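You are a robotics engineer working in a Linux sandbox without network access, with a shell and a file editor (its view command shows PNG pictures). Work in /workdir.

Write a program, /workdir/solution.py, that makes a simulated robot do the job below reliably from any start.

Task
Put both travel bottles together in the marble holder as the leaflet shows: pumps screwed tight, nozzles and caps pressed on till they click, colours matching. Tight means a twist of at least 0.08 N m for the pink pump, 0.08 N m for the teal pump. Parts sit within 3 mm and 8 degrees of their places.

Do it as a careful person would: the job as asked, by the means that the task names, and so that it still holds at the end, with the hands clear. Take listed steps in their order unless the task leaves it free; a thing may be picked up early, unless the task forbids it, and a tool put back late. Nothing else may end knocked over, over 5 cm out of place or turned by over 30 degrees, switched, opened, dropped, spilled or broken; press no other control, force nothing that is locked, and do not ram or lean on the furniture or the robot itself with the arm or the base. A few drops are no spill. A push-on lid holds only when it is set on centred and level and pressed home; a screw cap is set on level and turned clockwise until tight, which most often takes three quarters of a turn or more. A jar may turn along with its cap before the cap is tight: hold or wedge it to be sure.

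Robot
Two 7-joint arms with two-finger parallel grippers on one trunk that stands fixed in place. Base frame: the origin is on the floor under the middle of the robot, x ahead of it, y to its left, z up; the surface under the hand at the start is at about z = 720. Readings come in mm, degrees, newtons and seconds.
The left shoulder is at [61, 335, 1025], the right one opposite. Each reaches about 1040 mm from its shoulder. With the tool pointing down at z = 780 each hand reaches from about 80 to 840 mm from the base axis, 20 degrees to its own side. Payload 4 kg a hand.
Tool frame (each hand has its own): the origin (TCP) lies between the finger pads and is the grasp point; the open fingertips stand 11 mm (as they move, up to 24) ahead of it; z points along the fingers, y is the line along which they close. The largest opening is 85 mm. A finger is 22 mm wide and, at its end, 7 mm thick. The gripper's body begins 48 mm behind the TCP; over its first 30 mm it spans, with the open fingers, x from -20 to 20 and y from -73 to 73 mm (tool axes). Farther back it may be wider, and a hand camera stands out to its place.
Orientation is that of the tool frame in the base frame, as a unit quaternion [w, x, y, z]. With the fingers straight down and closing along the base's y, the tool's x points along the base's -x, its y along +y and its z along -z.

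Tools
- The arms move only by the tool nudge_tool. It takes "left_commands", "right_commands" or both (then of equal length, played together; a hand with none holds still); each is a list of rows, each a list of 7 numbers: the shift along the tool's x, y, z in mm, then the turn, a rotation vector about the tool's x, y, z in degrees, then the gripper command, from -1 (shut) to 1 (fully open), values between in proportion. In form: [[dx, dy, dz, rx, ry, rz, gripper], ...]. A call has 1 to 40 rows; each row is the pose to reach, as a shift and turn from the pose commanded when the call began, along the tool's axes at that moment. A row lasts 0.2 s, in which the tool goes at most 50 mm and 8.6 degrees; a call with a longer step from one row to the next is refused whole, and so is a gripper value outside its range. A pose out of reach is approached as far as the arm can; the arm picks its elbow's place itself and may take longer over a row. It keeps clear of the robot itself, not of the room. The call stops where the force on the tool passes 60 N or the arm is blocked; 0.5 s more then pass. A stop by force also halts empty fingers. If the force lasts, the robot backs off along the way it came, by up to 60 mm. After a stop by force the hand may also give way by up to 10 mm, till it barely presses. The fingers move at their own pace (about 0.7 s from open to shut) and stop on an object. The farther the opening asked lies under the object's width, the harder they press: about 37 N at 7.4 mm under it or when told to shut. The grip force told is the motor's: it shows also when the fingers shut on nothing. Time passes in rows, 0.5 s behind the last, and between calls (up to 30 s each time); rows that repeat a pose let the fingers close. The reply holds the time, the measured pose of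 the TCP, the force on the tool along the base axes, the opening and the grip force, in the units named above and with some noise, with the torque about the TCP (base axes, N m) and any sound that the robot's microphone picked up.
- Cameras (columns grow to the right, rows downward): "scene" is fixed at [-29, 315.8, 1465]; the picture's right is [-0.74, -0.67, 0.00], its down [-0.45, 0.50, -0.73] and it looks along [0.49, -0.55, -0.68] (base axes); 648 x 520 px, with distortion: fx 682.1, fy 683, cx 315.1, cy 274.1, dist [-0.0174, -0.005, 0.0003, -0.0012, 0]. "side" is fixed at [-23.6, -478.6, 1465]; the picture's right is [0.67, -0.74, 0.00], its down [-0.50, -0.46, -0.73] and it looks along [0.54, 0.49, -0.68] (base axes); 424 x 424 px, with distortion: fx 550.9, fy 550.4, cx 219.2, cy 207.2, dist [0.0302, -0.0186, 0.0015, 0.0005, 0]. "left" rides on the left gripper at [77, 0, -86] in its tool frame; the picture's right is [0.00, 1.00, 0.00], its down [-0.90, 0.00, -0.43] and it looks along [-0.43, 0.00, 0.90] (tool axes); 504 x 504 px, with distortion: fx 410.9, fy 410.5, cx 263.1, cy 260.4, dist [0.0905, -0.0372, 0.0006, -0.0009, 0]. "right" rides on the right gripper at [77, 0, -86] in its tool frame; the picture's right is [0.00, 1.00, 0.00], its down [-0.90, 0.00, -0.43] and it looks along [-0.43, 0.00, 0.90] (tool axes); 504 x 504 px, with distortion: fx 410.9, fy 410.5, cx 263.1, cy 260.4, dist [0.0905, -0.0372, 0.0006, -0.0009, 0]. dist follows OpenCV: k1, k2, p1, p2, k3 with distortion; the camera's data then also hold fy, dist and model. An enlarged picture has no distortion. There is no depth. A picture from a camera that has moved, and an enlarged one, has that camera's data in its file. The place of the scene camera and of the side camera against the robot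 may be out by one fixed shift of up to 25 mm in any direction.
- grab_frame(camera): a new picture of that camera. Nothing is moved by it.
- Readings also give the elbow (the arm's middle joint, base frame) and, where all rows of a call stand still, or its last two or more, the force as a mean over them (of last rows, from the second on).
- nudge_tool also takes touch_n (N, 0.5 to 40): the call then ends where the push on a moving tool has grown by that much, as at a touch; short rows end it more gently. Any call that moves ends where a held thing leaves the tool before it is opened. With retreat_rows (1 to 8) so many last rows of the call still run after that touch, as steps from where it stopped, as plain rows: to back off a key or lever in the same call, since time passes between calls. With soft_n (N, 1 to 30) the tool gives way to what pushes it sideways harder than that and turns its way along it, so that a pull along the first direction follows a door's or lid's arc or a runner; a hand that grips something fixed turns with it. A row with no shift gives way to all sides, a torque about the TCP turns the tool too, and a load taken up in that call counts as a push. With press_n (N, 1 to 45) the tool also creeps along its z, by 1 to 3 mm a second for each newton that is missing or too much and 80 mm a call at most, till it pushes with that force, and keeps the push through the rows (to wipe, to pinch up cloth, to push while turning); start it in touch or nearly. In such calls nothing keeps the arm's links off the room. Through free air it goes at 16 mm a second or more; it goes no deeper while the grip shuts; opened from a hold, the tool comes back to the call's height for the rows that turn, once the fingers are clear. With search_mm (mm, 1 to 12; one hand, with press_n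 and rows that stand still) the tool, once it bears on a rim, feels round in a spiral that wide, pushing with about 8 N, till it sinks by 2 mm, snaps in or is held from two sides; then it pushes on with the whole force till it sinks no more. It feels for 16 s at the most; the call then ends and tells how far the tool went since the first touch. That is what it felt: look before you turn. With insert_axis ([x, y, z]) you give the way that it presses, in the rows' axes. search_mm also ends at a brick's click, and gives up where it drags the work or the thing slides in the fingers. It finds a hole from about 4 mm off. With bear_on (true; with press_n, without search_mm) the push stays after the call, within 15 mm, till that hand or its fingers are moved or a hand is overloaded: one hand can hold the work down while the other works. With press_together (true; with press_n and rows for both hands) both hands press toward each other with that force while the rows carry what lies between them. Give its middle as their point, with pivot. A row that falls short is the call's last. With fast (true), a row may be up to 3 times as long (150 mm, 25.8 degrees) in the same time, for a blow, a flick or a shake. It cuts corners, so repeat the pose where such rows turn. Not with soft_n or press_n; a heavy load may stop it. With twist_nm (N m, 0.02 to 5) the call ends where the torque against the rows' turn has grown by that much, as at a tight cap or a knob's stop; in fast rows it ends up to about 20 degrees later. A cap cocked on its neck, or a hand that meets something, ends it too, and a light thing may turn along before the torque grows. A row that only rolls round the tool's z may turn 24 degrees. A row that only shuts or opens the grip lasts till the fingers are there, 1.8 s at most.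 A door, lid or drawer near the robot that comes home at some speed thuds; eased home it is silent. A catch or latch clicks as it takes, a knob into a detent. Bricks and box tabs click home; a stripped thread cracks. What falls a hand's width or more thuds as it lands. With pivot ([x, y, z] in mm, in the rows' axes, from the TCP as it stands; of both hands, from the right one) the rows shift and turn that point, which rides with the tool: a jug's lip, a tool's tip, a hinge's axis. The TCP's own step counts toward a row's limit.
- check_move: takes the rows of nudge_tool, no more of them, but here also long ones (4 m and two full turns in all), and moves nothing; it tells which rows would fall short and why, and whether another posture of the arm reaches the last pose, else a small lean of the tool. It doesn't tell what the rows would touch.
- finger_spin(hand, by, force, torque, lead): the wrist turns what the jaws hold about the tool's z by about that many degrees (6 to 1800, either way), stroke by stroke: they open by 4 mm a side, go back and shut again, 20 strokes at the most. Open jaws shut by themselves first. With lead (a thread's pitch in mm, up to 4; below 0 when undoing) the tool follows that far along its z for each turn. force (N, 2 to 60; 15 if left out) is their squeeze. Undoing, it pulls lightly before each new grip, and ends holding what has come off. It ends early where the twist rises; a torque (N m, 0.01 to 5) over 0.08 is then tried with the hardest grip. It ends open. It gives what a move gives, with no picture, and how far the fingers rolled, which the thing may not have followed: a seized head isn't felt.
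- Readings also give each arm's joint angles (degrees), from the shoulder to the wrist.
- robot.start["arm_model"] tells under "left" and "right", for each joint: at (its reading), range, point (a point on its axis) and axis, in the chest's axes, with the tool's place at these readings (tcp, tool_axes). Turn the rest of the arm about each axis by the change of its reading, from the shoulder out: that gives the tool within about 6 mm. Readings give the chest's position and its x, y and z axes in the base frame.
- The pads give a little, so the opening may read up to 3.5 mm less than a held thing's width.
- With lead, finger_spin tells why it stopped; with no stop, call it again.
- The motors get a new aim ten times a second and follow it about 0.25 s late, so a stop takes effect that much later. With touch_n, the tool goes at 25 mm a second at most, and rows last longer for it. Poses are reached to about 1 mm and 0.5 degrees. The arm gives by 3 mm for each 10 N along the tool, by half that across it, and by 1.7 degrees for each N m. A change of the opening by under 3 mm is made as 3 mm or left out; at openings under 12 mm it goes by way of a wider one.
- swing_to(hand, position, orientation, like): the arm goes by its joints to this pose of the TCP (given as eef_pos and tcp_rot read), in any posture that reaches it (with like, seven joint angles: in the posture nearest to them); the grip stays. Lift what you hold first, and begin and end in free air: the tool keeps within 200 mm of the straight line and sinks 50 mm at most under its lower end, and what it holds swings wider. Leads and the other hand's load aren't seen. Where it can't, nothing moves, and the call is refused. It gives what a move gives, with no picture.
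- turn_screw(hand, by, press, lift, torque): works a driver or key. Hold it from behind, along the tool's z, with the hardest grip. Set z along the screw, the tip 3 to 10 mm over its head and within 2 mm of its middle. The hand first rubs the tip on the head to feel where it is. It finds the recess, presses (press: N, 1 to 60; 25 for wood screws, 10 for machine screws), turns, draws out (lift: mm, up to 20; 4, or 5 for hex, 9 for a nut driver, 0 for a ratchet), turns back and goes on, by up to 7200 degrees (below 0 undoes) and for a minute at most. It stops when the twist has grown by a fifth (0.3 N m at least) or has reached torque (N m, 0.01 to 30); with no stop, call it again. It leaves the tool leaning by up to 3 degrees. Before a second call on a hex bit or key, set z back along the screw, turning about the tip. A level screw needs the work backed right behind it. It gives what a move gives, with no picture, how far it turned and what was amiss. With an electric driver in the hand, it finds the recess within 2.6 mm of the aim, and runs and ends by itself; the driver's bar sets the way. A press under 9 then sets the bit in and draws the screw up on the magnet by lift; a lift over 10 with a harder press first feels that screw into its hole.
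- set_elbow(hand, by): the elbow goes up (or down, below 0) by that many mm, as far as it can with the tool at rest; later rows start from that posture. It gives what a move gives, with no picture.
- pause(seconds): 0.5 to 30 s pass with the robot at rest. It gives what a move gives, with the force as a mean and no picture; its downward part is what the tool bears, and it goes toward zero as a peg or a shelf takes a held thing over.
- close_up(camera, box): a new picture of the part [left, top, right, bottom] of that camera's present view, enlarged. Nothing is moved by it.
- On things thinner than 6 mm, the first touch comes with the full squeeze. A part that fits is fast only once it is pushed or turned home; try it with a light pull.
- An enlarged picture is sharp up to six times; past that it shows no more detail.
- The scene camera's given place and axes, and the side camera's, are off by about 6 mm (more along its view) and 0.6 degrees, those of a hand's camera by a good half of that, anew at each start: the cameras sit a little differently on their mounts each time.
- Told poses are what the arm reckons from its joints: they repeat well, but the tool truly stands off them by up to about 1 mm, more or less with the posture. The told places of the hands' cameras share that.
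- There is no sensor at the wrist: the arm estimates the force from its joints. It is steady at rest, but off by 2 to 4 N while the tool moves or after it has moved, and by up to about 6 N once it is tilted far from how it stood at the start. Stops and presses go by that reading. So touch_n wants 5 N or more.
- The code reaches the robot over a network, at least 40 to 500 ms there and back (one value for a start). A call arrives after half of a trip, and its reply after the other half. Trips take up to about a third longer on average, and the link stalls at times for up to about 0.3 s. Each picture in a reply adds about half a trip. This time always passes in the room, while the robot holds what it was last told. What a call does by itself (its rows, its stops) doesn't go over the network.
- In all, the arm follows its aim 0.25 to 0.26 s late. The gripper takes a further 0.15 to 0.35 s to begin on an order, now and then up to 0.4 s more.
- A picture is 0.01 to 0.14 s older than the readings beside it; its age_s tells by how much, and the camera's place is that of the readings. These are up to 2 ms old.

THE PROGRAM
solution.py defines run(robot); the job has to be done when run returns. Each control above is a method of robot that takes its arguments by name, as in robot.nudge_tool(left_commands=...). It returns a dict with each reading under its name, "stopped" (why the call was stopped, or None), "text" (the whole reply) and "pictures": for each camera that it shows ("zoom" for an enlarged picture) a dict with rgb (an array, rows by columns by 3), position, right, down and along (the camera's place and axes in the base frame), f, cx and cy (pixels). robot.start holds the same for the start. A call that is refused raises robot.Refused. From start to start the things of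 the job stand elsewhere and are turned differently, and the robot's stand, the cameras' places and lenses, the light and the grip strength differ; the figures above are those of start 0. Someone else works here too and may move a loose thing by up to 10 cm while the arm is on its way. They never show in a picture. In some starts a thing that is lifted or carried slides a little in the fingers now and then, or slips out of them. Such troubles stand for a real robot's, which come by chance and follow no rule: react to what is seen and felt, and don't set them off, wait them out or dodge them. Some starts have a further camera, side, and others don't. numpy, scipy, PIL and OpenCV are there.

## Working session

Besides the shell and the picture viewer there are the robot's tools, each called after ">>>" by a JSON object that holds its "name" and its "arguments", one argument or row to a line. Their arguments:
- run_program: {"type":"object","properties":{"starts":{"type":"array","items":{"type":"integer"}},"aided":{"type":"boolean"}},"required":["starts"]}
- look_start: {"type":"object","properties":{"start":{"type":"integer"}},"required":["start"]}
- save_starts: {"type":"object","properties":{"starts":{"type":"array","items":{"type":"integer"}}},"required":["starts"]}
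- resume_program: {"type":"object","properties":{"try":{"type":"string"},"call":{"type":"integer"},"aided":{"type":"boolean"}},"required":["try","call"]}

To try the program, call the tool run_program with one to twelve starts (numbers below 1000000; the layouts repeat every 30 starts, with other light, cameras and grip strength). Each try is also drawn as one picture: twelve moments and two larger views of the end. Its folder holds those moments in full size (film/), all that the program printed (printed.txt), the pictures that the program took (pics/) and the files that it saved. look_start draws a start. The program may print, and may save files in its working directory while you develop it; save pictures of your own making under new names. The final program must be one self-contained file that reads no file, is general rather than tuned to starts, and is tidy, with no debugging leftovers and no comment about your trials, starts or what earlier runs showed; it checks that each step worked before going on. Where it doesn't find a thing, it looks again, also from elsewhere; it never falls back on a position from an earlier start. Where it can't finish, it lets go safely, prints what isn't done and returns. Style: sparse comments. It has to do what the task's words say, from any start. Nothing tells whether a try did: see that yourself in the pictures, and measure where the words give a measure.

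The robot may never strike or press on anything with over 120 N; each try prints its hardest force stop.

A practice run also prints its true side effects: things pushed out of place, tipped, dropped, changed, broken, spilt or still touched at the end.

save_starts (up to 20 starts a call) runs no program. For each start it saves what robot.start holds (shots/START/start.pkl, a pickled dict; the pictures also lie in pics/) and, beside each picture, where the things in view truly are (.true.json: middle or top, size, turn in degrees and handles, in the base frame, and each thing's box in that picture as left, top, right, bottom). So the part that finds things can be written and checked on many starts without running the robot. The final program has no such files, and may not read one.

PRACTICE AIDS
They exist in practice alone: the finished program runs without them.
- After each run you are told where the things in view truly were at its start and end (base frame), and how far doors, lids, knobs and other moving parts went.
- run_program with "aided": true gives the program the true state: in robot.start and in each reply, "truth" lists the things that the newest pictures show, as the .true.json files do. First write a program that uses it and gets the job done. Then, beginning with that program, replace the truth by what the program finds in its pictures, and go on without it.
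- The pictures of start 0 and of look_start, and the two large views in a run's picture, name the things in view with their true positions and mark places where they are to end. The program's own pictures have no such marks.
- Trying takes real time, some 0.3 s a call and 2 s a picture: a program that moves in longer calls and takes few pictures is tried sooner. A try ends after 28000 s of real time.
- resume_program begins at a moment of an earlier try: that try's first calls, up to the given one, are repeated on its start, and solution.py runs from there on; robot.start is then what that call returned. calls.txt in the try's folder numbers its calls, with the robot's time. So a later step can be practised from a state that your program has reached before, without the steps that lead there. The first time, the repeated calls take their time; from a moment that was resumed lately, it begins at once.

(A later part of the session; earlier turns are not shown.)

```bash
cd /workdir && cat src/d_job.py | head -420
```

```text
# ---------------------------------------------------------------- the job

Grasp = namedtuple("Grasp", "score hand pose opening grip")
YAWS = range(0, 360, 15)
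BITE = {"bottle": -10.0, "pump": 6.5, "nozzle": 4.5, "cap": 5.0, "rest": -14.0}
FIRST_CONTACT = {"bottle": TABLE + 57, "pump": TABLE + 135, "nozzle": TABLE + 104, "cap": TABLE + 117}
RESTS_AT = {"bottle": SEATED["bottle"], "pump": PUMP_LOOSE, "nozzle": TABLE + 103, "cap": TABLE + 98}


def width(part):
    return 2 * part.shape.radius


def grip_on(part, tilt, pitch):
    """A grip that keeps the fingertips' lower corner just off the table."""
    bite = 6.5 if part.lying and part.kind != "nozzle" else BITE[part.kind]
    x, (sin, cos) = 0.0, (np.sin(np.radians(tilt)), np.cos(np.radians(tilt)))
    if tilt:
        x = np.sign(tilt) * min(0, (part.p[2] - TABLE - 2.2 - bite * cos) / abs(sin) - 11)
    return Grip(np.array([x, 0, fingertip(width(part)) - bite]), pitch)


class Job:
    def __init__(self, robot):
        self.hands = [Hand(robot, "left"), Hand(robot, "right")]
        self.things, self.placed, self.done, self.footprint = {}, set(), set(), []
        self.clutter = self.fixed = None

    @property
    def holder(self):
        return self.things["marble", "holder"]

    def stack(self, colour):
        return [self.things[colour, kind] for kind in PARTS if (colour, kind) in self.placed]

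    def use(self, hand):
        for other in self.hands:
            if other is not hand:
                other.park()
        if not hand.lens.calibrated and self.things:
            self.calibrate(hand)

    # ------------------------------------------------------------ looking

    def survey(self):
        views, pairs = [], []
        self.things = {key: t for key, t in self.things.items() if key in self.placed}
        for hand in self.hands:
            for other in self.hands:
                if other is not hand:
                    other.park()
            ys = [210, 120, 30] if hand.side == "left" else [-360, -270, -180, -90]
            for x, tilt in ((380, 15), (530, 22), (680, 28)):
                row = []
                for y in ys:
                    pose = Pose(np.array([x, y, TABLE + 400]), 180, tilt)
                    hand.travel(pose.moved(-pose.R @ CAMERA))
                    row.append(hand.look())
                    row[-1].learn_white()
                views += row
                pairs += zip(row, row[1:])
                ys.reverse()
        self.clutter = Clutter(pairs)
        self.update(views, 7)
        if not self.things:
            raise Trouble("nothing of the job is in sight")
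        self.clutter.forget(self.things.values())
        self.fixed = self.clutter.surface()
        self.footprint += [t.p[:2] for t in self.things.values()]

    def update(self, views, tolerance):
        """Takes over the places of the things that these views show; gives their keys."""
        stacks = [t.p[:2] for t in map(self.things.get, self.placed)]
        found = find(views, tolerance, lambda p: self.clutter.in_front(p) and
                     all(norm(p[:2] - s) > 21 for s in stacks))
        found = {key: t for key, t in found.items() if key not in self.placed and not self.is_held(key)}
        for key, thing in found.items():
            if key[1] == "holder" and key in self.things:
                self.shift_holder(self.holder, thing.yaw - self.holder.yaw, thing.p - self.holder.p)
            else:
                self.things[key] = thing
        return set(found)

    def is_held(self, key):
        return any(h.part is not None and (h.part.colour, h.part.kind) == key for h in self.hands)

    def shift_holder(self, first, turn, shift):
        """Sets the holder, with all that is in it, to a turn and shift from a pose."""
        R, p = turned(turn) @ first.R, first.p + shift
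        change, origin = R @ self.holder.R.T, self.holder.p
        for thing in [self.holder] + self.stack("pink") + self.stack("teal"):
            thing.R, thing.p = change @ thing.R, p + change @ (thing.p - origin)

    def viewpoint(self, hand, point, yaw, angle, height=0):
        """The easiest pose from which the hand sees a point, tilted outward if it lies far."""
        points = self.obstacles(point, ())
        poses = [Pose(UP * (hand.cruise(tilt) + height), yaw, tilt).sighting(point, angle) for tilt in (0, 20, 35)]
        return next((p for p in poses if hand.ease(p) > 3 and clearance(p, OPEN, points) > 10), None)

    def look_round(self, hand, point, count, height, tolerance=4):
        """Looks at a place from several sides and takes over what is there."""
        azimuth, views = bearing(point - hand.shoulder), []
        turns = np.linspace(60, 300, count)
        for turn in turns if hand.pose.yaw < azimuth + 180 else turns[::-1]:
            pose = self.viewpoint(hand, point, azimuth + turn, 16, height)
            if pose:
                hand.travel(pose)
                views.append(hand.look())
        return views, self.update(views, tolerance)

    def calibrate(self, hand):
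        """Finds the camera's true mounting from views of the parts with the wrist turned all round."""
        parts = [t for t in self.things.values() if t.kind in PARTS]
        middle = hand.shoulder + unit(np.mean([t.p for t in parts], 0) - hand.shoulder) * 560
        hand.set_opening(OPEN)
        for part in sorted(parts, key=lambda t: norm(t.p - middle) + 60 * (t.kind != "bottle"))[:3]:
            views, found = self.look_round(hand, part.p, 6, 40, 9)
            things = [self.things[key] for key in found if key[1] != "rest"]
            things = sorted((t for t in things if sum(v.shows(t.p, 30) for v in views) > 3),
                            key=lambda t: norm(t.p - part.p))[:4]
            if things:
                settle(views, things, hand.lens, (10, 5, 2.5, 1.2, .7))
                if max(np.median([agreement([v], t) for v in views]) for t in things) > .7:
                    hand.lens.calibrated = True
                    return
            hand.lens.error = np.zeros(6)
        raise Trouble(f"the {hand.side} camera could not be calibrated")

    def search(self, key, near=None):
        """Finds a thing that isn't where it was: first near that place, then all over the table."""
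        if near is not None:
            hand = min(self.hands, key=lambda h: (not h.lens.calibrated) * 150 + norm(near - h.shoulder))
            self.use(hand)
            hand.set_opening(OPEN)
            if key in self.look_round(hand, near, 4, 110)[1]:
                return
        known = dict(self.things)
        self.survey()
        found = key in self.things
        self.things = {**known, **self.things}
        if not found:
            raise Trouble(f"the {' '.join(key)} is not in sight")

    def recheck(self, hand, part, size):
        """Refines a loose thing's place from where the hand is; tells whether it is still there."""
        view = hand.look(part.p, size)
        trial = part.at(part.R, part.p)
        settle([view], [trial], gates=(8, 4, 2, 1, .7))
        if agreement([view], trial) < .55:
            return False
        part.R, part.p = trial.R, trial.p
        near = [t for key, t in self.things.items() if t is not part and key not in self.placed
                and t.kind != "holder" and view.shows(t.p, 0)]
        for thing in near if size > 100 else ():
            trial = thing.at(thing.R, thing.p)
            settle([view], [trial])
            if agreement([view], trial, within=1.2) > .4:
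                thing.R, thing.p = trial.R, trial.p
        return True

    def check_holder(self, views, colour):
        """Refines the holder's place and that of one bottle in it; tells whether they are still there."""
        first, stack = self.holder.at(self.holder.R, self.holder.p), self.stack(colour)
        seated = [t for c in COLOURS for t in self.stack(c) if (t.colour, t.kind) in self.done]
        fit(views, [self.holder] + seated, [10, 10, 10],
            lambda x: self.shift_holder(first, x[2], [x[0], x[1], 0]), (14, 7, 3, 1.5, .8))
        if stack:
            start = [(t.R, t.p) for t in stack]

            def change(x):
                for thing, (R, p) in zip(stack, start):
                    thing.R, thing.p = turned(x[2]) @ R, p + [x[0], x[1], 0]

            fit(views, stack, [2, 2, 3], change, (2.5, 1.2, .7))
        seen = agreement(views, stack[0], stack[1:]) if stack else agreement(views, self.holder)
        if seen < .4:
            self.shift_holder(first, 0, 0)
        return seen >= .4

    def check_grip(self, hand, view):
        """Measures how the part sits in the fingers."""
        (R, p), first = hand.measured(), hand.grip
        held = first.carrying(hand.part, R, p)

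        def change(x):
            hand.grip = Grip(first.offset + x[:3], first.pitch + x[3])
            now = hand.grip.carrying(held, R, p)
            held.R, held.p = now.R, now.p

        for spreads, gates in (([1.5, .5, 1, 2], (4, 2, 1, .6)), ([8, .5, 8, 15], (16, 8, 4, 2, 1, .6))):
            fit([view], [held], spreads, change, gates)
            if agreement([view], held, within=.5) > .6:
                return
        hand.grip = first
        raise Trouble(f"the {held} is not in the fingers as it should be")

    def inspect(self, hand, part):
        """Looks at the newest part in the holder; measures its height and lean."""
        hand.set_opening(OPEN)
        key, stack = (part.colour, part.kind), self.stack(part.colour)
        top, points = np.r_[part.p[:2], TABLE + 75], self.obstacles(part.p, ())
        options = []
        for yaw in YAWS:
            pose = Pose(UP * hand.cruise(0), yaw, 0.0).sighting(top, 40)
            poses = [pose.moved(pose.R[:, 1] * side) for side in (-35, 35)]
            options.append((min(hand.ease(*poses), 3 * min(clearance(p, OPEN, points) for p in poses) - 30)
                            - abs(wrap(yaw - self.holder.yaw + 90, 180)) / 6
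                            - abs(hand.wind(pose).yaw - hand.pose.yaw) / 25, yaw, poses))
        views = []
        for pose in max(options)[2]:
            hand.travel(pose)
            views.append(hand.look(top - UP * 12, 130))
        self.placed.discard(key)
        holder_seen = self.check_holder(views, part.colour)
        self.placed.add(key)
        if not holder_seen:
            self.find_holder(hand)
            raise Trouble("the holder has moved")
        base = self.seat(part, 0)
        R = stack[0].R if part is not stack[0] else part.R
        results = []
        for z in {RESTS_AT[part.kind], SEATED[part.kind]}:
            def change(x):
                part.R, part.p = spin(x[3:]) @ R, base + UP * z + x[:3]

            fit(views, stack, [1.5, 1.5, 4, 4, 4, 3 if part is stack[0] else .01], change)
            results.append((np.mean([agreement([v], part, stack[:-1], .6) for v in views]), z, part.R, part.p))
        seen, _, part.R, part.p = max(results)
        if seen < .5:
            self.placed.discard(key)
            self.search(key, part.p * [1, 1, 0] + UP * TABLE)
            raise Trouble(f"the {part} was not in its place")
        return norm((part.p - base)[:2])

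    def find_holder(self, hand):
        key = "marble", "holder"
        if key not in self.look_round(hand, self.holder.p, 5, 110)[1]:
            raise Trouble("the holder is not in sight")

    # ------------------------------------------------------------ planning

    def obstacles(self, near, ignore):
        points = np.vstack([self.fixed] + [t.place(t.shape.skin) for key, t in self.things.items()
                                           if t not in ignore and not self.is_held(key)])
        return points[norm((points - near)[:, :2]) < 330]

    def seat(self, part, z):
        below = self.things[part.colour, "bottle"].p if part.kind != "bottle" else self.holder.place(POCKET[part.colour])
        return np.r_[below[:2], z]

    def grasps(self, part, hand, ignore=()):
        points, found = self.obstacles(part.p, (part, *ignore)), []
        if part.lying:
            ways = [(part.yaw, tilt, 90 - tilt) for tilt in (45, 35, 55, 20, 0, -20)]
            ways += [(part.yaw + 180, tilt, -90 - tilt) for tilt in (0, 20, 35, -20)]
        else:
            step = {"bottle": 90, "rest": 180}.get(part.kind, 15)
            ways = [(part.yaw + turn, tilt, -tilt) for turn in range(0, 360, step) for tilt in (0, 20, 35)]
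        for yaw, tilt, pitch in ways:
            grip = grip_on(part, tilt, pitch)
            pose = grip.placing(part.p, yaw, tilt + pitch)
            ease = hand.ease(pose, pose.at_height(hand.cruise(tilt, part, grip)))
            for spare in (14, 8) if ease > 0 else ():
                room = clearance(pose, width(part) + spare, points)
                if room > 1:
                    cost = abs(tilt - 45) / 2 if part.lying else abs(tilt) * 1.5
                    cost += (14 - spare) + abs(hand.wind(pose).yaw - hand.pose.yaw) / 40
                    found.append(Grasp(ease + 4 * min(room, 10) - cost, hand, pose, width(part) + spare, grip))
        return sorted(found, key=lambda g: -g.score)

    def seat_poses(self, hand, part, grip):
        """The ways in which a part held like this can be set in its place, as (score, yaw, hover)."""
        if abs(grip.pitch) > 62:
            return []
        point = self.seat(part, RESTS_AT[part.kind])
        points, found = self.obstacles(point, (part, *self.stack(part.colour))), []
        for yaw in self.holder.yaw + np.arange(0, 360, 90 if part.kind == "bottle" else 15):
            pose = grip.placing(point, yaw)
            target = self.holder.p if part.kind == "bottle" else self.seat(part, TABLE + 66)
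            hover = pose.at_height(hand.cruise(pose.tilt, part, grip)).sighting(target, 11)
            ease = hand.ease(pose, hover, pose.at_height(hover.p[2]))
            if ease > 0:
                room = min(clearance(p, width(part) + 14, points) for p in (pose, hover))
                if room > 4:
                    turn = abs(hand.wind(pose).yaw - hand.pose.yaw)
                    found.append((ease + 2 * min(room, 15) - turn / 30, yaw, hover))
        return sorted(found, key=lambda s: -s[0])

    def can_work(self, hand, part):
        point = self.seat(part, TABLE + 150)
        return hand.ease(Pose(point, bearing(point - hand.shoulder) + 180, 0.0)) > 8

    def direct_grasp(self, part, hands=None):
        """The best grasp from which the part can go straight to its place."""
        options = []
        for hand in hands or self.hands:
            seats = {}
            for grasp in self.grasps(part, hand) if self.can_work(hand, part) else ():
                if part.lying and grasp.grip.pitch < 0:
                    continue
                if grasp.grip.pitch not in seats:
                    seats[grasp.grip.pitch] = self.seat_poses(hand, part, grasp.grip)
                if seats[grasp.grip.pitch]:
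                    idle = 10 * (norm(hand.pose.p - hand.home) < 10) + 20 * (not hand.lens.calibrated)
                    options.append(grasp._replace(score=grasp.score + seats[grasp.grip.pitch][0][0] - idle))
        return max(options, key=lambda g: g.score, default=None)

    def loose_grasp(self, part, hands=None, ignore=()):
        options = [g for hand in hands or self.hands for g in self.grasps(part, hand, ignore)[:1]]
        return max(options, key=lambda g: g.score - 20 * (not g.hand.lens.calibrated), default=None)

    def free_place(self, hand, part, grip, tilt, onward=True):
        """A pose for putting a part down in the open, from where it can go on to its place."""
        points = self.obstacles(self.holder.p, (part,))
        hull = cv2.convexHull(np.float32(self.footprint))
        grid = np.mgrid[200:850:15, -400:400:15].reshape(2, -1).T.astype(float)
        inside = np.array([cv2.pointPolygonTest(hull, tuple(q), True) for q in grid])
        everything = np.vstack([self.fixed] + [t.place(t.shape.skin) for t in self.things.values() if t is not part])
        around = cKDTree(everything[:, :2])
        room = around.query(grid)[0]
        merit = np.minimum(room, 65) + np.minimum(inside, 40) - norm(grid - (hand.pose.p + self.holder.p)[:2] / 2) / 8
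        merit[(inside < -5) | (room < 30)] = -np.inf
        z = TABLE + (part.shape.radius if abs(tilt) == 90 else part.shape.foot)
        best, tried = None, []
        for i in np.argsort(-merit):
            if merit[i] == -np.inf or len(tried) > 40 or best and len(tried) > 5:
                break
            if any(norm(grid[i] - q) < 35 for q in tried):
                continue
            tried.append(grid[i])
            points = self.obstacles(np.r_[grid[i], z], (part,))
            onward_score = {}
            for yaw in range(0, 360, 30):
                there, pose = part.at(turned(yaw, tilt), [*grid[i], z]), grip.placing(np.r_[grid[i], z], yaw, tilt)
                ease = hand.ease(pose, pose.at_height(hand.cruise(pose.tilt)))
                if (ease < 3 or clearance(pose, width(part) + 14, points) < 6
                        or around.query(there.place(part.shape.skin)[::5, :2])[0].min() < 10):
                    continue
                way = yaw if there.lying else yaw % 90 * (part.kind == "bottle")
                if way not in onward_score:
                    grasp = self.direct_grasp(there) if onward else None
                    onward_score[way] = grasp.score if grasp else -200 * onward
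                score = ease / 2 + merit[i] + onward_score[way] - abs(hand.wind(pose).yaw - hand.pose.yaw) / 30
                if onward_score[way] > -200 and (not best or score > best[0]):
                    best = score, pose
        if not best and onward:
            return self.free_place(hand, part, grip, tilt, False)
        if not best:
            raise Trouble(f"there is no free place for the {part}")
        return best[1]

    # ------------------------------------------------------------ handling

    def pick(self, part, grasp, choose):
        """Goes for a loose thing, looking again on the way, and takes hold of it."""
        hand, key = grasp.hand, (part.colour, part.kind)
        for height, size in ((None, 170), (40, 75)):
            if height:
                hand.set_opening(max(grasp.opening, 45))
            above = grasp.pose.at_height(hand.cruise(grasp.pose.tilt))
            if not height or abs(hand.wind(above).yaw - hand.pose.yaw) > 10 or above.tilt != hand.pose.tilt:
                hand.travel(above if height else above.sighting(part.p, 20))
            if height:
                hand.set_opening(grasp.opening)
                if hand.lower(hand.wind(grasp.pose.moved(-grasp.pose.R[:, 2] * 0 + UP * height)), 8) > 3:
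                    raise Trouble(f"something is in the way above the {part}")
            if not self.recheck(hand, part, size + 60 * (part.kind in ("bottle", "pump", "rest"))):
                hand.rise()
                self.search(key, part.p)
                raise Trouble(f"the {part} has moved")
            if height:
                yaw = grasp.pose.yaw
                if part.lying or part.kind in ("bottle", "rest"):
                    yaw += wrap(part.yaw - yaw, 90)
                pose = grasp.grip.placing(part.p, yaw, grasp.pose.tilt + grasp.grip.pitch)
            else:
                grasp = choose([hand])
                if not grasp:
                    raise Trouble(f"the {part} can't be taken as planned")
        pose = hand.wind(pose)
        hand.move(pose.moved(UP * 35))
        if hand.lower(pose, 8) > 2.5:
            raise Trouble(f"the fingers met something at the {part}")
        hand.set_opening(width(part) - 4.5)
        if abs(hand.read("grip_width") - width(part) + .5) > 2.2:
            raise Trouble(f"the fingers missed the {part}")
        R, p = hand.measured()
        hand.part, hand.grip = part, grasp.grip._replace(offset=(part.p - p) @ R * [1, 0, 1])

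    def release(self, hand):
        part = hand.part
        there = hand.grip.carrying(part, *hand.measured())
        part.R, part.p = there.R, there.p
        hand.part = hand.grip = None
        hand.set_opening(width(part) + 10)
        hand.move(hand.pose.moved(UP * 25), 12)
        hand.rise()

    def put_down(self, hand, onward=True):
        part, grip = hand.part, hand.grip
        tilt = 90 * np.round((grip.pitch + hand.pose.tilt) / 90)
        if part.kind == "pump" and tilt == 0:
            tilt = 90
        pose = self.free_place(hand, part, grip, tilt, onward)
        hand.travel(pose.at_height(hand.cruise(pose.tilt)))
        pose = hand.wind(pose)
        hand.move(pose.moved(UP * 35), 25)
        hand.lower(pose.moved(-UP * 1), 6)
        self.release(hand)
        part.R = turned(pose.yaw, tilt)
        part.p[2] = TABLE + (part.shape.radius if part.lying else part.shape.foot)

    def make_room(self, part):
        """Moves aside what keeps the fingers from a part."""
        others = [t for key, t in self.things.items() if t is not part and key not in self.placed
                  and t.kind != "holder" and norm(t.p - part.p) < 130]
        blockers = [t for t in others if self.loose_grasp(part, ignore=[t])] or others
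        for thing in sorted(blockers, key=lambda t: norm(t.p - part.p)):
            grasp = self.loose_grasp(thing)
            if not grasp:
```

```bash
cd /workdir && cat src/d_job.py | tail -n +421; cat dev/debug.py; cat dev/rec.py
```

```text
                continue
            self.use(grasp.hand)
            self.pick(thing, grasp, lambda hands: self.loose_grasp(thing, hands))
            if thing.kind == "rest":
                return self.slide_rest(grasp.hand, part)
            return self.put_down(grasp.hand)
        raise Trouble(f"there is no way to take the {part}")

    def slide_rest(self, hand, part):
        rest = hand.part
        skin_ = rest.place(rest.shape.skin)[:, :2]
        others = cKDTree(self.obstacles(rest.p, (rest,))[:, :2])
        blocked = cKDTree(part.place(part.shape.solids[0])[:, :2])
        shifts = [turned(yaw)[:, 0] * far for yaw in YAWS for far in (22, 32)]

        def merit(shift):
            scrape = min(others.query(skin_ + shift[:2] * s)[0].min() for s in (.5, 1))
            return min(blocked.query(skin_ + shift[:2])[0].min(), 30) + 5 * min(scrape, 5) - norm(shift) / 4

        shift = max(shifts, key=merit)
        hand.move(hand.pose.moved(UP * 2), 5)
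        hand.move(hand.pose.moved(shift), 5)
        hand.lower(hand.pose.moved(-UP * 3), 6)
        self.release(hand)
        rest.R, rest.p[2] = turned(rest.yaw), TABLE + rest.shape.foot

    def fetch(self, key):
        """Takes a part so that it can go to its place, by way of a free spot if it must."""
        for _ in range(5):
            if key not in self.things:
                self.search(key)
            part = self.things[key]
            direct = self.direct_grasp(part)
            grasp = direct or self.loose_grasp(part)
            if not grasp:
                self.make_room(part)
            elif not grasp.hand.lens.calibrated:
                self.use(grasp.hand)
            else:
                self.use(grasp.hand)
                choose = self.direct_grasp if direct else self.loose_grasp
                self.pick(part, grasp, lambda hands: choose(part, hands))
                if direct:
                    return grasp.hand
                self.put_down(grasp.hand)
        raise Trouble(f"the {' '.join(key)} could not be brought within reach")

    def set_on(self, hand):
        """Lines the held part up with its place and lowers it till it rests there."""
        part = hand.part
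        for _ in range(4):
            ways = self.seat_poses(hand, part, hand.grip)
            if not ways:
                raise Trouble(f"the {part} can't be set on as it is held")
            _, yaw, hover = ways[0]
            hand.travel(hover)
            view = hand.look()
            self.check_grip(hand, view)
            if not self.check_holder([view], part.colour):
                self.find_holder(hand)
                continue
            if part.kind == "bottle":
                yaw += wrap(self.holder.yaw - yaw, 90)
            above, pose = [hand.wind(hand.grip.placing(self.seat(part, z), yaw))
                           for z in (FIRST_CONTACT[part.kind] + 6, RESTS_AT[part.kind])]
            if abs(pose.tilt - hover.tilt) > 6 or norm((pose.p - hover.p)[:2]) > 110:
                continue
            hand.move(pose.at_height(max(above.p[2], min(hover.p[2], above.p[2] + 30))), 20)
            hand.move(above, 20)
            hand.lower(pose.moved(-UP * 2.5), 7)
            miss = hand.read("eef_pos") - pose.p
            if miss[2] < 3 and (part.kind != "nozzle" or norm(miss[:2]) < 1.3):
                return
            hand.rise()
        raise Trouble(f"the {part} would not go into its place")

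    def push_home(self, hand):
        """Presses harder and harder till a click is heard."""
        hand.heard = ""
        for force in (22, 33, 45):
            hand.press(force)
            if hand.heard:
                return True
        return False

    def hold_on_top(self, hand, part, bite):
        """Grips the part on a bottle from straight above."""
        points = self.obstacles(part.p, self.stack(part.colour))
        poses = [Pose(part.p + UP * (fingertip(width(part)) - bite), yaw, 0.0) for yaw in YAWS]
        pose = hand.wind(max(poses, key=lambda p: hand.ease(p) + clearance(p, width(part) + 14, points)
                             - abs(hand.wind(p).yaw - hand.pose.yaw) / 30))
        hand.travel(pose.at_height(hand.cruise(0)))
        hand.set_opening(width(part) + 14)
        if hand.lower(pose, 7) > 2.5:
            raise Trouble(f"the fingers met something at the {part}")

    def screw(self, hand, pump):
        self.hold_on_top(hand, pump, 3.5)
        for _ in range(3):
            reply = hand.call("finger_spin", hand=hand.side, by=720, force=15, torque=.15, lead=3)
            hand.reckon()
            if reply.get("stopped") or hand.pose.p[2] < SEATED["pump"] + 16.5:
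                break
        hand.opening = width(pump) + 10
        hand.rise()

    def tighten(self, hand, pump):
        """A last twist with the holder pressed to the table; tells whether the pump resisted."""
        self.hold_on_top(hand, pump, 3.5)
        hand.set_opening(0)
        hand.heard = ""
        reply = hand.send([[0] * 6] * 3 + [[0, 0, 0, 0, 0, 2 * i] for i in range(1, 26)], press_n=12, twist_nm=.22)
        hand.reckon()
        hand.set_opening(width(pump) + 12)
        hand.rise()
        return "as much as was asked" in str(reply.get("stopped")) or "twist" in str(reply.get("stopped"))

    def press_from_above(self, hand, part):
        points = self.obstacles(part.p, self.stack(part.colour))
        poses = [Pose(part.p + UP * (part.shape.foot + fingertip(0)), yaw, 0.0) for yaw in YAWS]
        pose = hand.wind(max(poses, key=lambda p: hand.ease(p) + clearance(p, 0, points)
                             - abs(hand.wind(p).yaw - hand.pose.yaw) / 30))
        hand.travel(pose.at_height(hand.cruise(0)))
        hand.set_opening(0)
        hand.lower(pose.moved(-UP * 3), 6)
        clicked = self.push_home(hand)
        hand.rise()
        return clicked

    def mount(self, key):
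        colour, kind = key
        clicked = False
        if key not in self.placed:
            hand = self.fetch(key)
            self.set_on(hand)
            if kind in ("nozzle", "cap") and abs(hand.pose.tilt) < 8:
                hand.set_opening(0)
                clicked = self.push_home(hand)
            self.placed.add(key)
            self.release(hand)
        part = self.things[key]
        hand = min(self.hands, key=lambda h: (not self.can_work(h, part), norm(h.pose.p - h.home) < 10))
        self.use(hand)
        tight = False
        for _ in range(5):
            off = self.inspect(hand, part)
            high = part.p[2] - SEATED[kind]
            if part.lean > 9 or off > 3.5 or high > RESTS_AT[kind] - SEATED[kind] + 3:
                self.take_off(hand, part)
                raise Trouble(f"the {part} sat askew")
            if kind == "bottle" or high < 1.5 and (clicked or tight):
                part.R, part.p = turned(part.yaw), (part.p * [1, 1, 0] + UP * SEATED[kind] if kind == "bottle"
                                                    else self.seat(part, SEATED[kind]))
                self.done.add(key)
                return
            if kind != "pump":
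                clicked = self.press_from_above(hand, part) or high < 1
            elif high > 1.2:
                self.screw(hand, part)
            else:
                tight = self.tighten(hand, part)
        raise Trouble(f"the {part} would not go home")

    def take_off(self, hand, part):
        self.hold_on_top(hand, part, BITE[part.kind])
        hand.set_opening(width(part) - 4.5)
        if hand.read("grip_width") > width(part) - 3:
            self.placed.discard((part.colour, part.kind))
            R, p = hand.measured()
            hand.part, hand.grip = part, Grip((part.p - p) @ R * [1, 0, 1], 0.0)
            hand.rise()

    def recover(self):
        """Leaves the hands empty and above everything."""
        for hand in self.hands:
            if hand.part and hand.read("grip_width") > width(hand.part) - 3:
                try:
                    self.put_down(hand, False)
                except Trouble:
                    pass
            part, hand.part, hand.grip = hand.part, None, None
            if hand.pose.p[2] < hand.cruise(hand.pose.tilt) - 3:
                hand.set_opening(max(hand.opening, float(hand.read("grip_width")) + 8))
            hand.rise()
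            if part:
                self.search((part.colour, part.kind), np.r_[hand.pose.p[:2], TABLE])

    def attempt(self, step, *arguments, tries=5):
        for _ in range(tries):
            try:
                step(*arguments)
                return True
            except Trouble as trouble:
                print(f"Retrying: {trouble}")
                try:
                    self.recover()
                except Trouble as trouble:
                    print(f"Retrying: {trouble}")
        return False

    def begin(self):
        self.survey()
        if ("marble", "holder") not in self.things:
            raise Trouble("the holder is not in sight")

    def run(self):
        steps = [(colour, kind) for kind in PARTS for colour in COLOURS]
        if self.attempt(self.begin, tries=3):
            given_up = set()
            for key in steps:
                if key[0] not in given_up and not self.attempt(self.mount, key):
                    given_up.add(key[0])
        for hand in self.hands:
            self.attempt(hand.park, tries=2)
        left = [" ".join(key) for key in steps if key not in self.done]
        print("Not done: " + ", ".join(left) if left else "Both bottles are put together.")


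def run(robot):
    Job(robot).run()


# ======== dev only
import pickle, functools, time, sys
_log=open('log.txt','w'); _rec=open('rec.pkl','wb'); _depth=[0]; _n=[0]; _truth={}
def L(*a):
    print(' '*_depth[0]+' '.join(str(x) for x in a),file=_log,flush=True)
def F(x):
    if isinstance(x,Thing): return f'<{x} {np.round(x.p,1).tolist()} y{x.yaw:.0f} l{x.lean:.1f}>'
    if isinstance(x,Hand): return x.side
    if isinstance(x,Pose): return f'P({np.round(x.p,1).tolist()},{x.yaw:.0f},{x.tilt:.0f})'
    if isinstance(x,Grip): return f'Grip({np.round(x.offset,1).tolist()},{x.pitch:.1f})'
    if isinstance(x,Grasp): return f'G({x.score:.0f},{x.hand.side},{F(x.pose)},{x.opening:.0f})'
    if isinstance(x,View): return 'V'
    if isinstance(x,np.ndarray): return str(np.round(x,1).tolist())
    if isinstance(x,(float,np.floating)): return f'{x:.2f}'
    if isinstance(x,(list,tuple,set)): return '['+','.join(F(y) for y in x)+']'
    if callable(x): return ''
    return str(x)
def _wrap(cls,name,after=None):
    f=getattr(cls,name)
    @functools.wraps(f)
    def g(self,*a,**k):
        L(f'{name}',*[F(x) for x in a]); _depth[0]+=1
        try:
            r=f(self,*a,**k)
            ex=after(self,*a) if after else ''
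            if r is not None or ex: L('->',F(r) if r is not None else '',ex)
            return r
        except Trouble as t:
            if not getattr(t,'seen',0): L('!!',t); t.seen=1
            raise
        finally: _depth[0]-=1
    setattr(cls,name,g)
for _name,_after in dict(survey=lambda s:' '.join(F(t) for t in s.things.values()),search=None,pick=lambda s,p,g,c:F(g.hand.grip),put_down=None,make_room=None,slide_rest=None,set_on=None,push_home=None,screw=None,tighten=None,press_from_above=None,mount=None,take_off=None,recover=None,find_holder=None,update=None,
    calibrate=lambda s,h:F(h.lens.error[:3])+str(np.round(h.lens.error[3:],2)),recheck=lambda s,h,p,z:F(p),check_holder=lambda s,v,c:F(s.holder)+F(s.stack(c)[:1]),
    check_grip=lambda s,h,v:F(h.grip),inspect=lambda s,h,p:F(p)).items():
    if hasattr(Job,_name): _wrap(Job,_name,_after)
_agree=agreement
def agreement(views,thing,*a,**k):
    r=_agree(views,thing,*a,**k); _pend.append(f'{thing.colour[0]}{thing.kind[:3]}:{r:.2f}'); return r
_pend=[]
_L=L
def L(*a):
    if _pend: a=a+('| agree',*_pend); _pend.clear()
    _L(*a)
class _Robot:
    def __init__(s,r): s.r=r; s.start=r.start; s.Refused=r.Refused; s.dump('start',{},r.start)
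    def dump(s,name,k,r):
        pickle.dump((name,k,{a:b for a,b in r.items() if a!='text'}),_rec); _rec.flush()
    def __getattr__(s,name):
        def f(**k):
            r=getattr(s.r,name)(**k); _n[0]+=1; s.dump(name,k,r)
            h=k.get('hand') or k.get('camera') or ('left' if 'left_commands' in k else 'right')
            ex={a:str(b)[:110] for a,b in r.items() if b is not None and not a.startswith(('left_','right_','chest','text','truth','pictures','right joints','left joints','stopped in')) and a!='t'}
            o={a:b for a,b in k.items() if 'commands' not in a and a not in('hand','camera')}
            if name in('grab_frame','close_up'): _L(f'. #{_n[0]} pic')
            else: _L(f'. #{_n[0]}',name if name!='nudge_tool' else '',h[0],o or '',r.get('t'),r.get(h+'_eef_pos'),'F',r.get(h+'_force'),'Mz',r.get(h+'_moment')[2],'w',r.get(h+'_grip_width'),'J',[round(x) for x in r.get(h+'_joint angles')],ex or '')
            return r
        return f
def run(robot):
    t=time.time(); job=Job(_Robot(robot)); job.run(); L('end',f'{time.time()-t:.0f}s')
import sys,pickle,glob,re
exec(''.join(open(f'/workdir/src/{n}.py').read() for n in('a_shapes','b_vision','c_arm','d_job')))
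def load(run):
    d=glob.glob(f'/workdir/runs/{run}')[0]; R=[]
    with open(d+'/rec.pkl','rb') as f:
        while True:
            try: R.append(pickle.load(f))
            except Exception: break
    return R,d
def lenses(R,d):
    L={'left':Lens(),'right':Lens()}; n=0
    for name,k,r in R:
        if name=='grab_frame' and n<21: n+=1; View(r['pictures'][k['camera']],L[k['camera']]).learn_white()
    side=None
    for line in open(d+'/log.txt'):
        m=re.match(r'\s*calibrate (\w+)',line)
        if m: side=m[1]
        m=re.match(r'\s*->  \[(.*?)\]\[(.*?)\]',line)
        if m and side: L[side].error=np.array([float(x) for x in (m[1].replace(',',' ')+' '+m[2]).split()]); side=None
    return L
def view(R,L,i):
    name,k,r=R[i]; return View(r['pictures']['zoom' if name=='close_up' else k['camera']],L[k['camera']])
def tool(R,i):
    side=R[i][1]['camera']
    while side+'_eef_pos' not in R[i][2]: i-=1
    r=R[i][2]; w,x,y,z=r[side+'_tcp_rot']; return Rotation.from_quat([x,y,z,w]).as_matrix(),np.array(r[side+'_eef_pos'])
def draw(v,things=(),k=1,edges=True):
    im=cv2.resize((255*(v.rgb/max(160,np.percentile(v.rgb,99.5))).clip(0,1)**.8).astype(np.uint8),None,fx=k,fy=k,interpolation=cv2.INTER_CUBIC)
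    for t in things:
        for c,S in t.solids():
            H=cv2.convexHull(v.project(S).astype(np.float32)); cv2.polylines(im,[(((H+.5)*k-.5)*16).astype(np.int32)],True,(255,255,0),1,cv2.LINE_AA,4)
        if t.kind=='pump':
            for q in v.project(t.place(TUBE)): cv2.circle(im,tuple(((q+.5)*k).astype(int)),1,(255,0,0),-1)
    if edges:
        for c in COLOURS:
            for q in ((v.outline(c)+.5)*k).astype(int)[::2]:
                if 0<=q.min() and q.max()<len(im): im[q[1],q[0]]=(0,0,255)
    return im
def sheet(ims,cols,name='a'):
    ims=list(ims)
    while len(ims)%cols: ims.append(ims[0]*0)
    cv2.imwrite(f'/workdir/dev/{name}.png',np.vstack([np.hstack(ims[i:i+cols]) for i in range(0,len(ims),cols)])[...,::-1])
if __name__=='__main__':
    R,d=load(sys.argv[1]); L=lenses(R,d); ims=[]
    for i in sys.argv[2:]:
        im=draw(view(R,L,int(i)),edges=False); cv2.putText(im,i,(5,20),0,.6,(255,255,0),2); ims.append(im if len(sys.argv)<7 else cv2.resize(im,(378,378),interpolation=cv2.INTER_AREA))
    sheet(ims,min(4,len(ims)))
```

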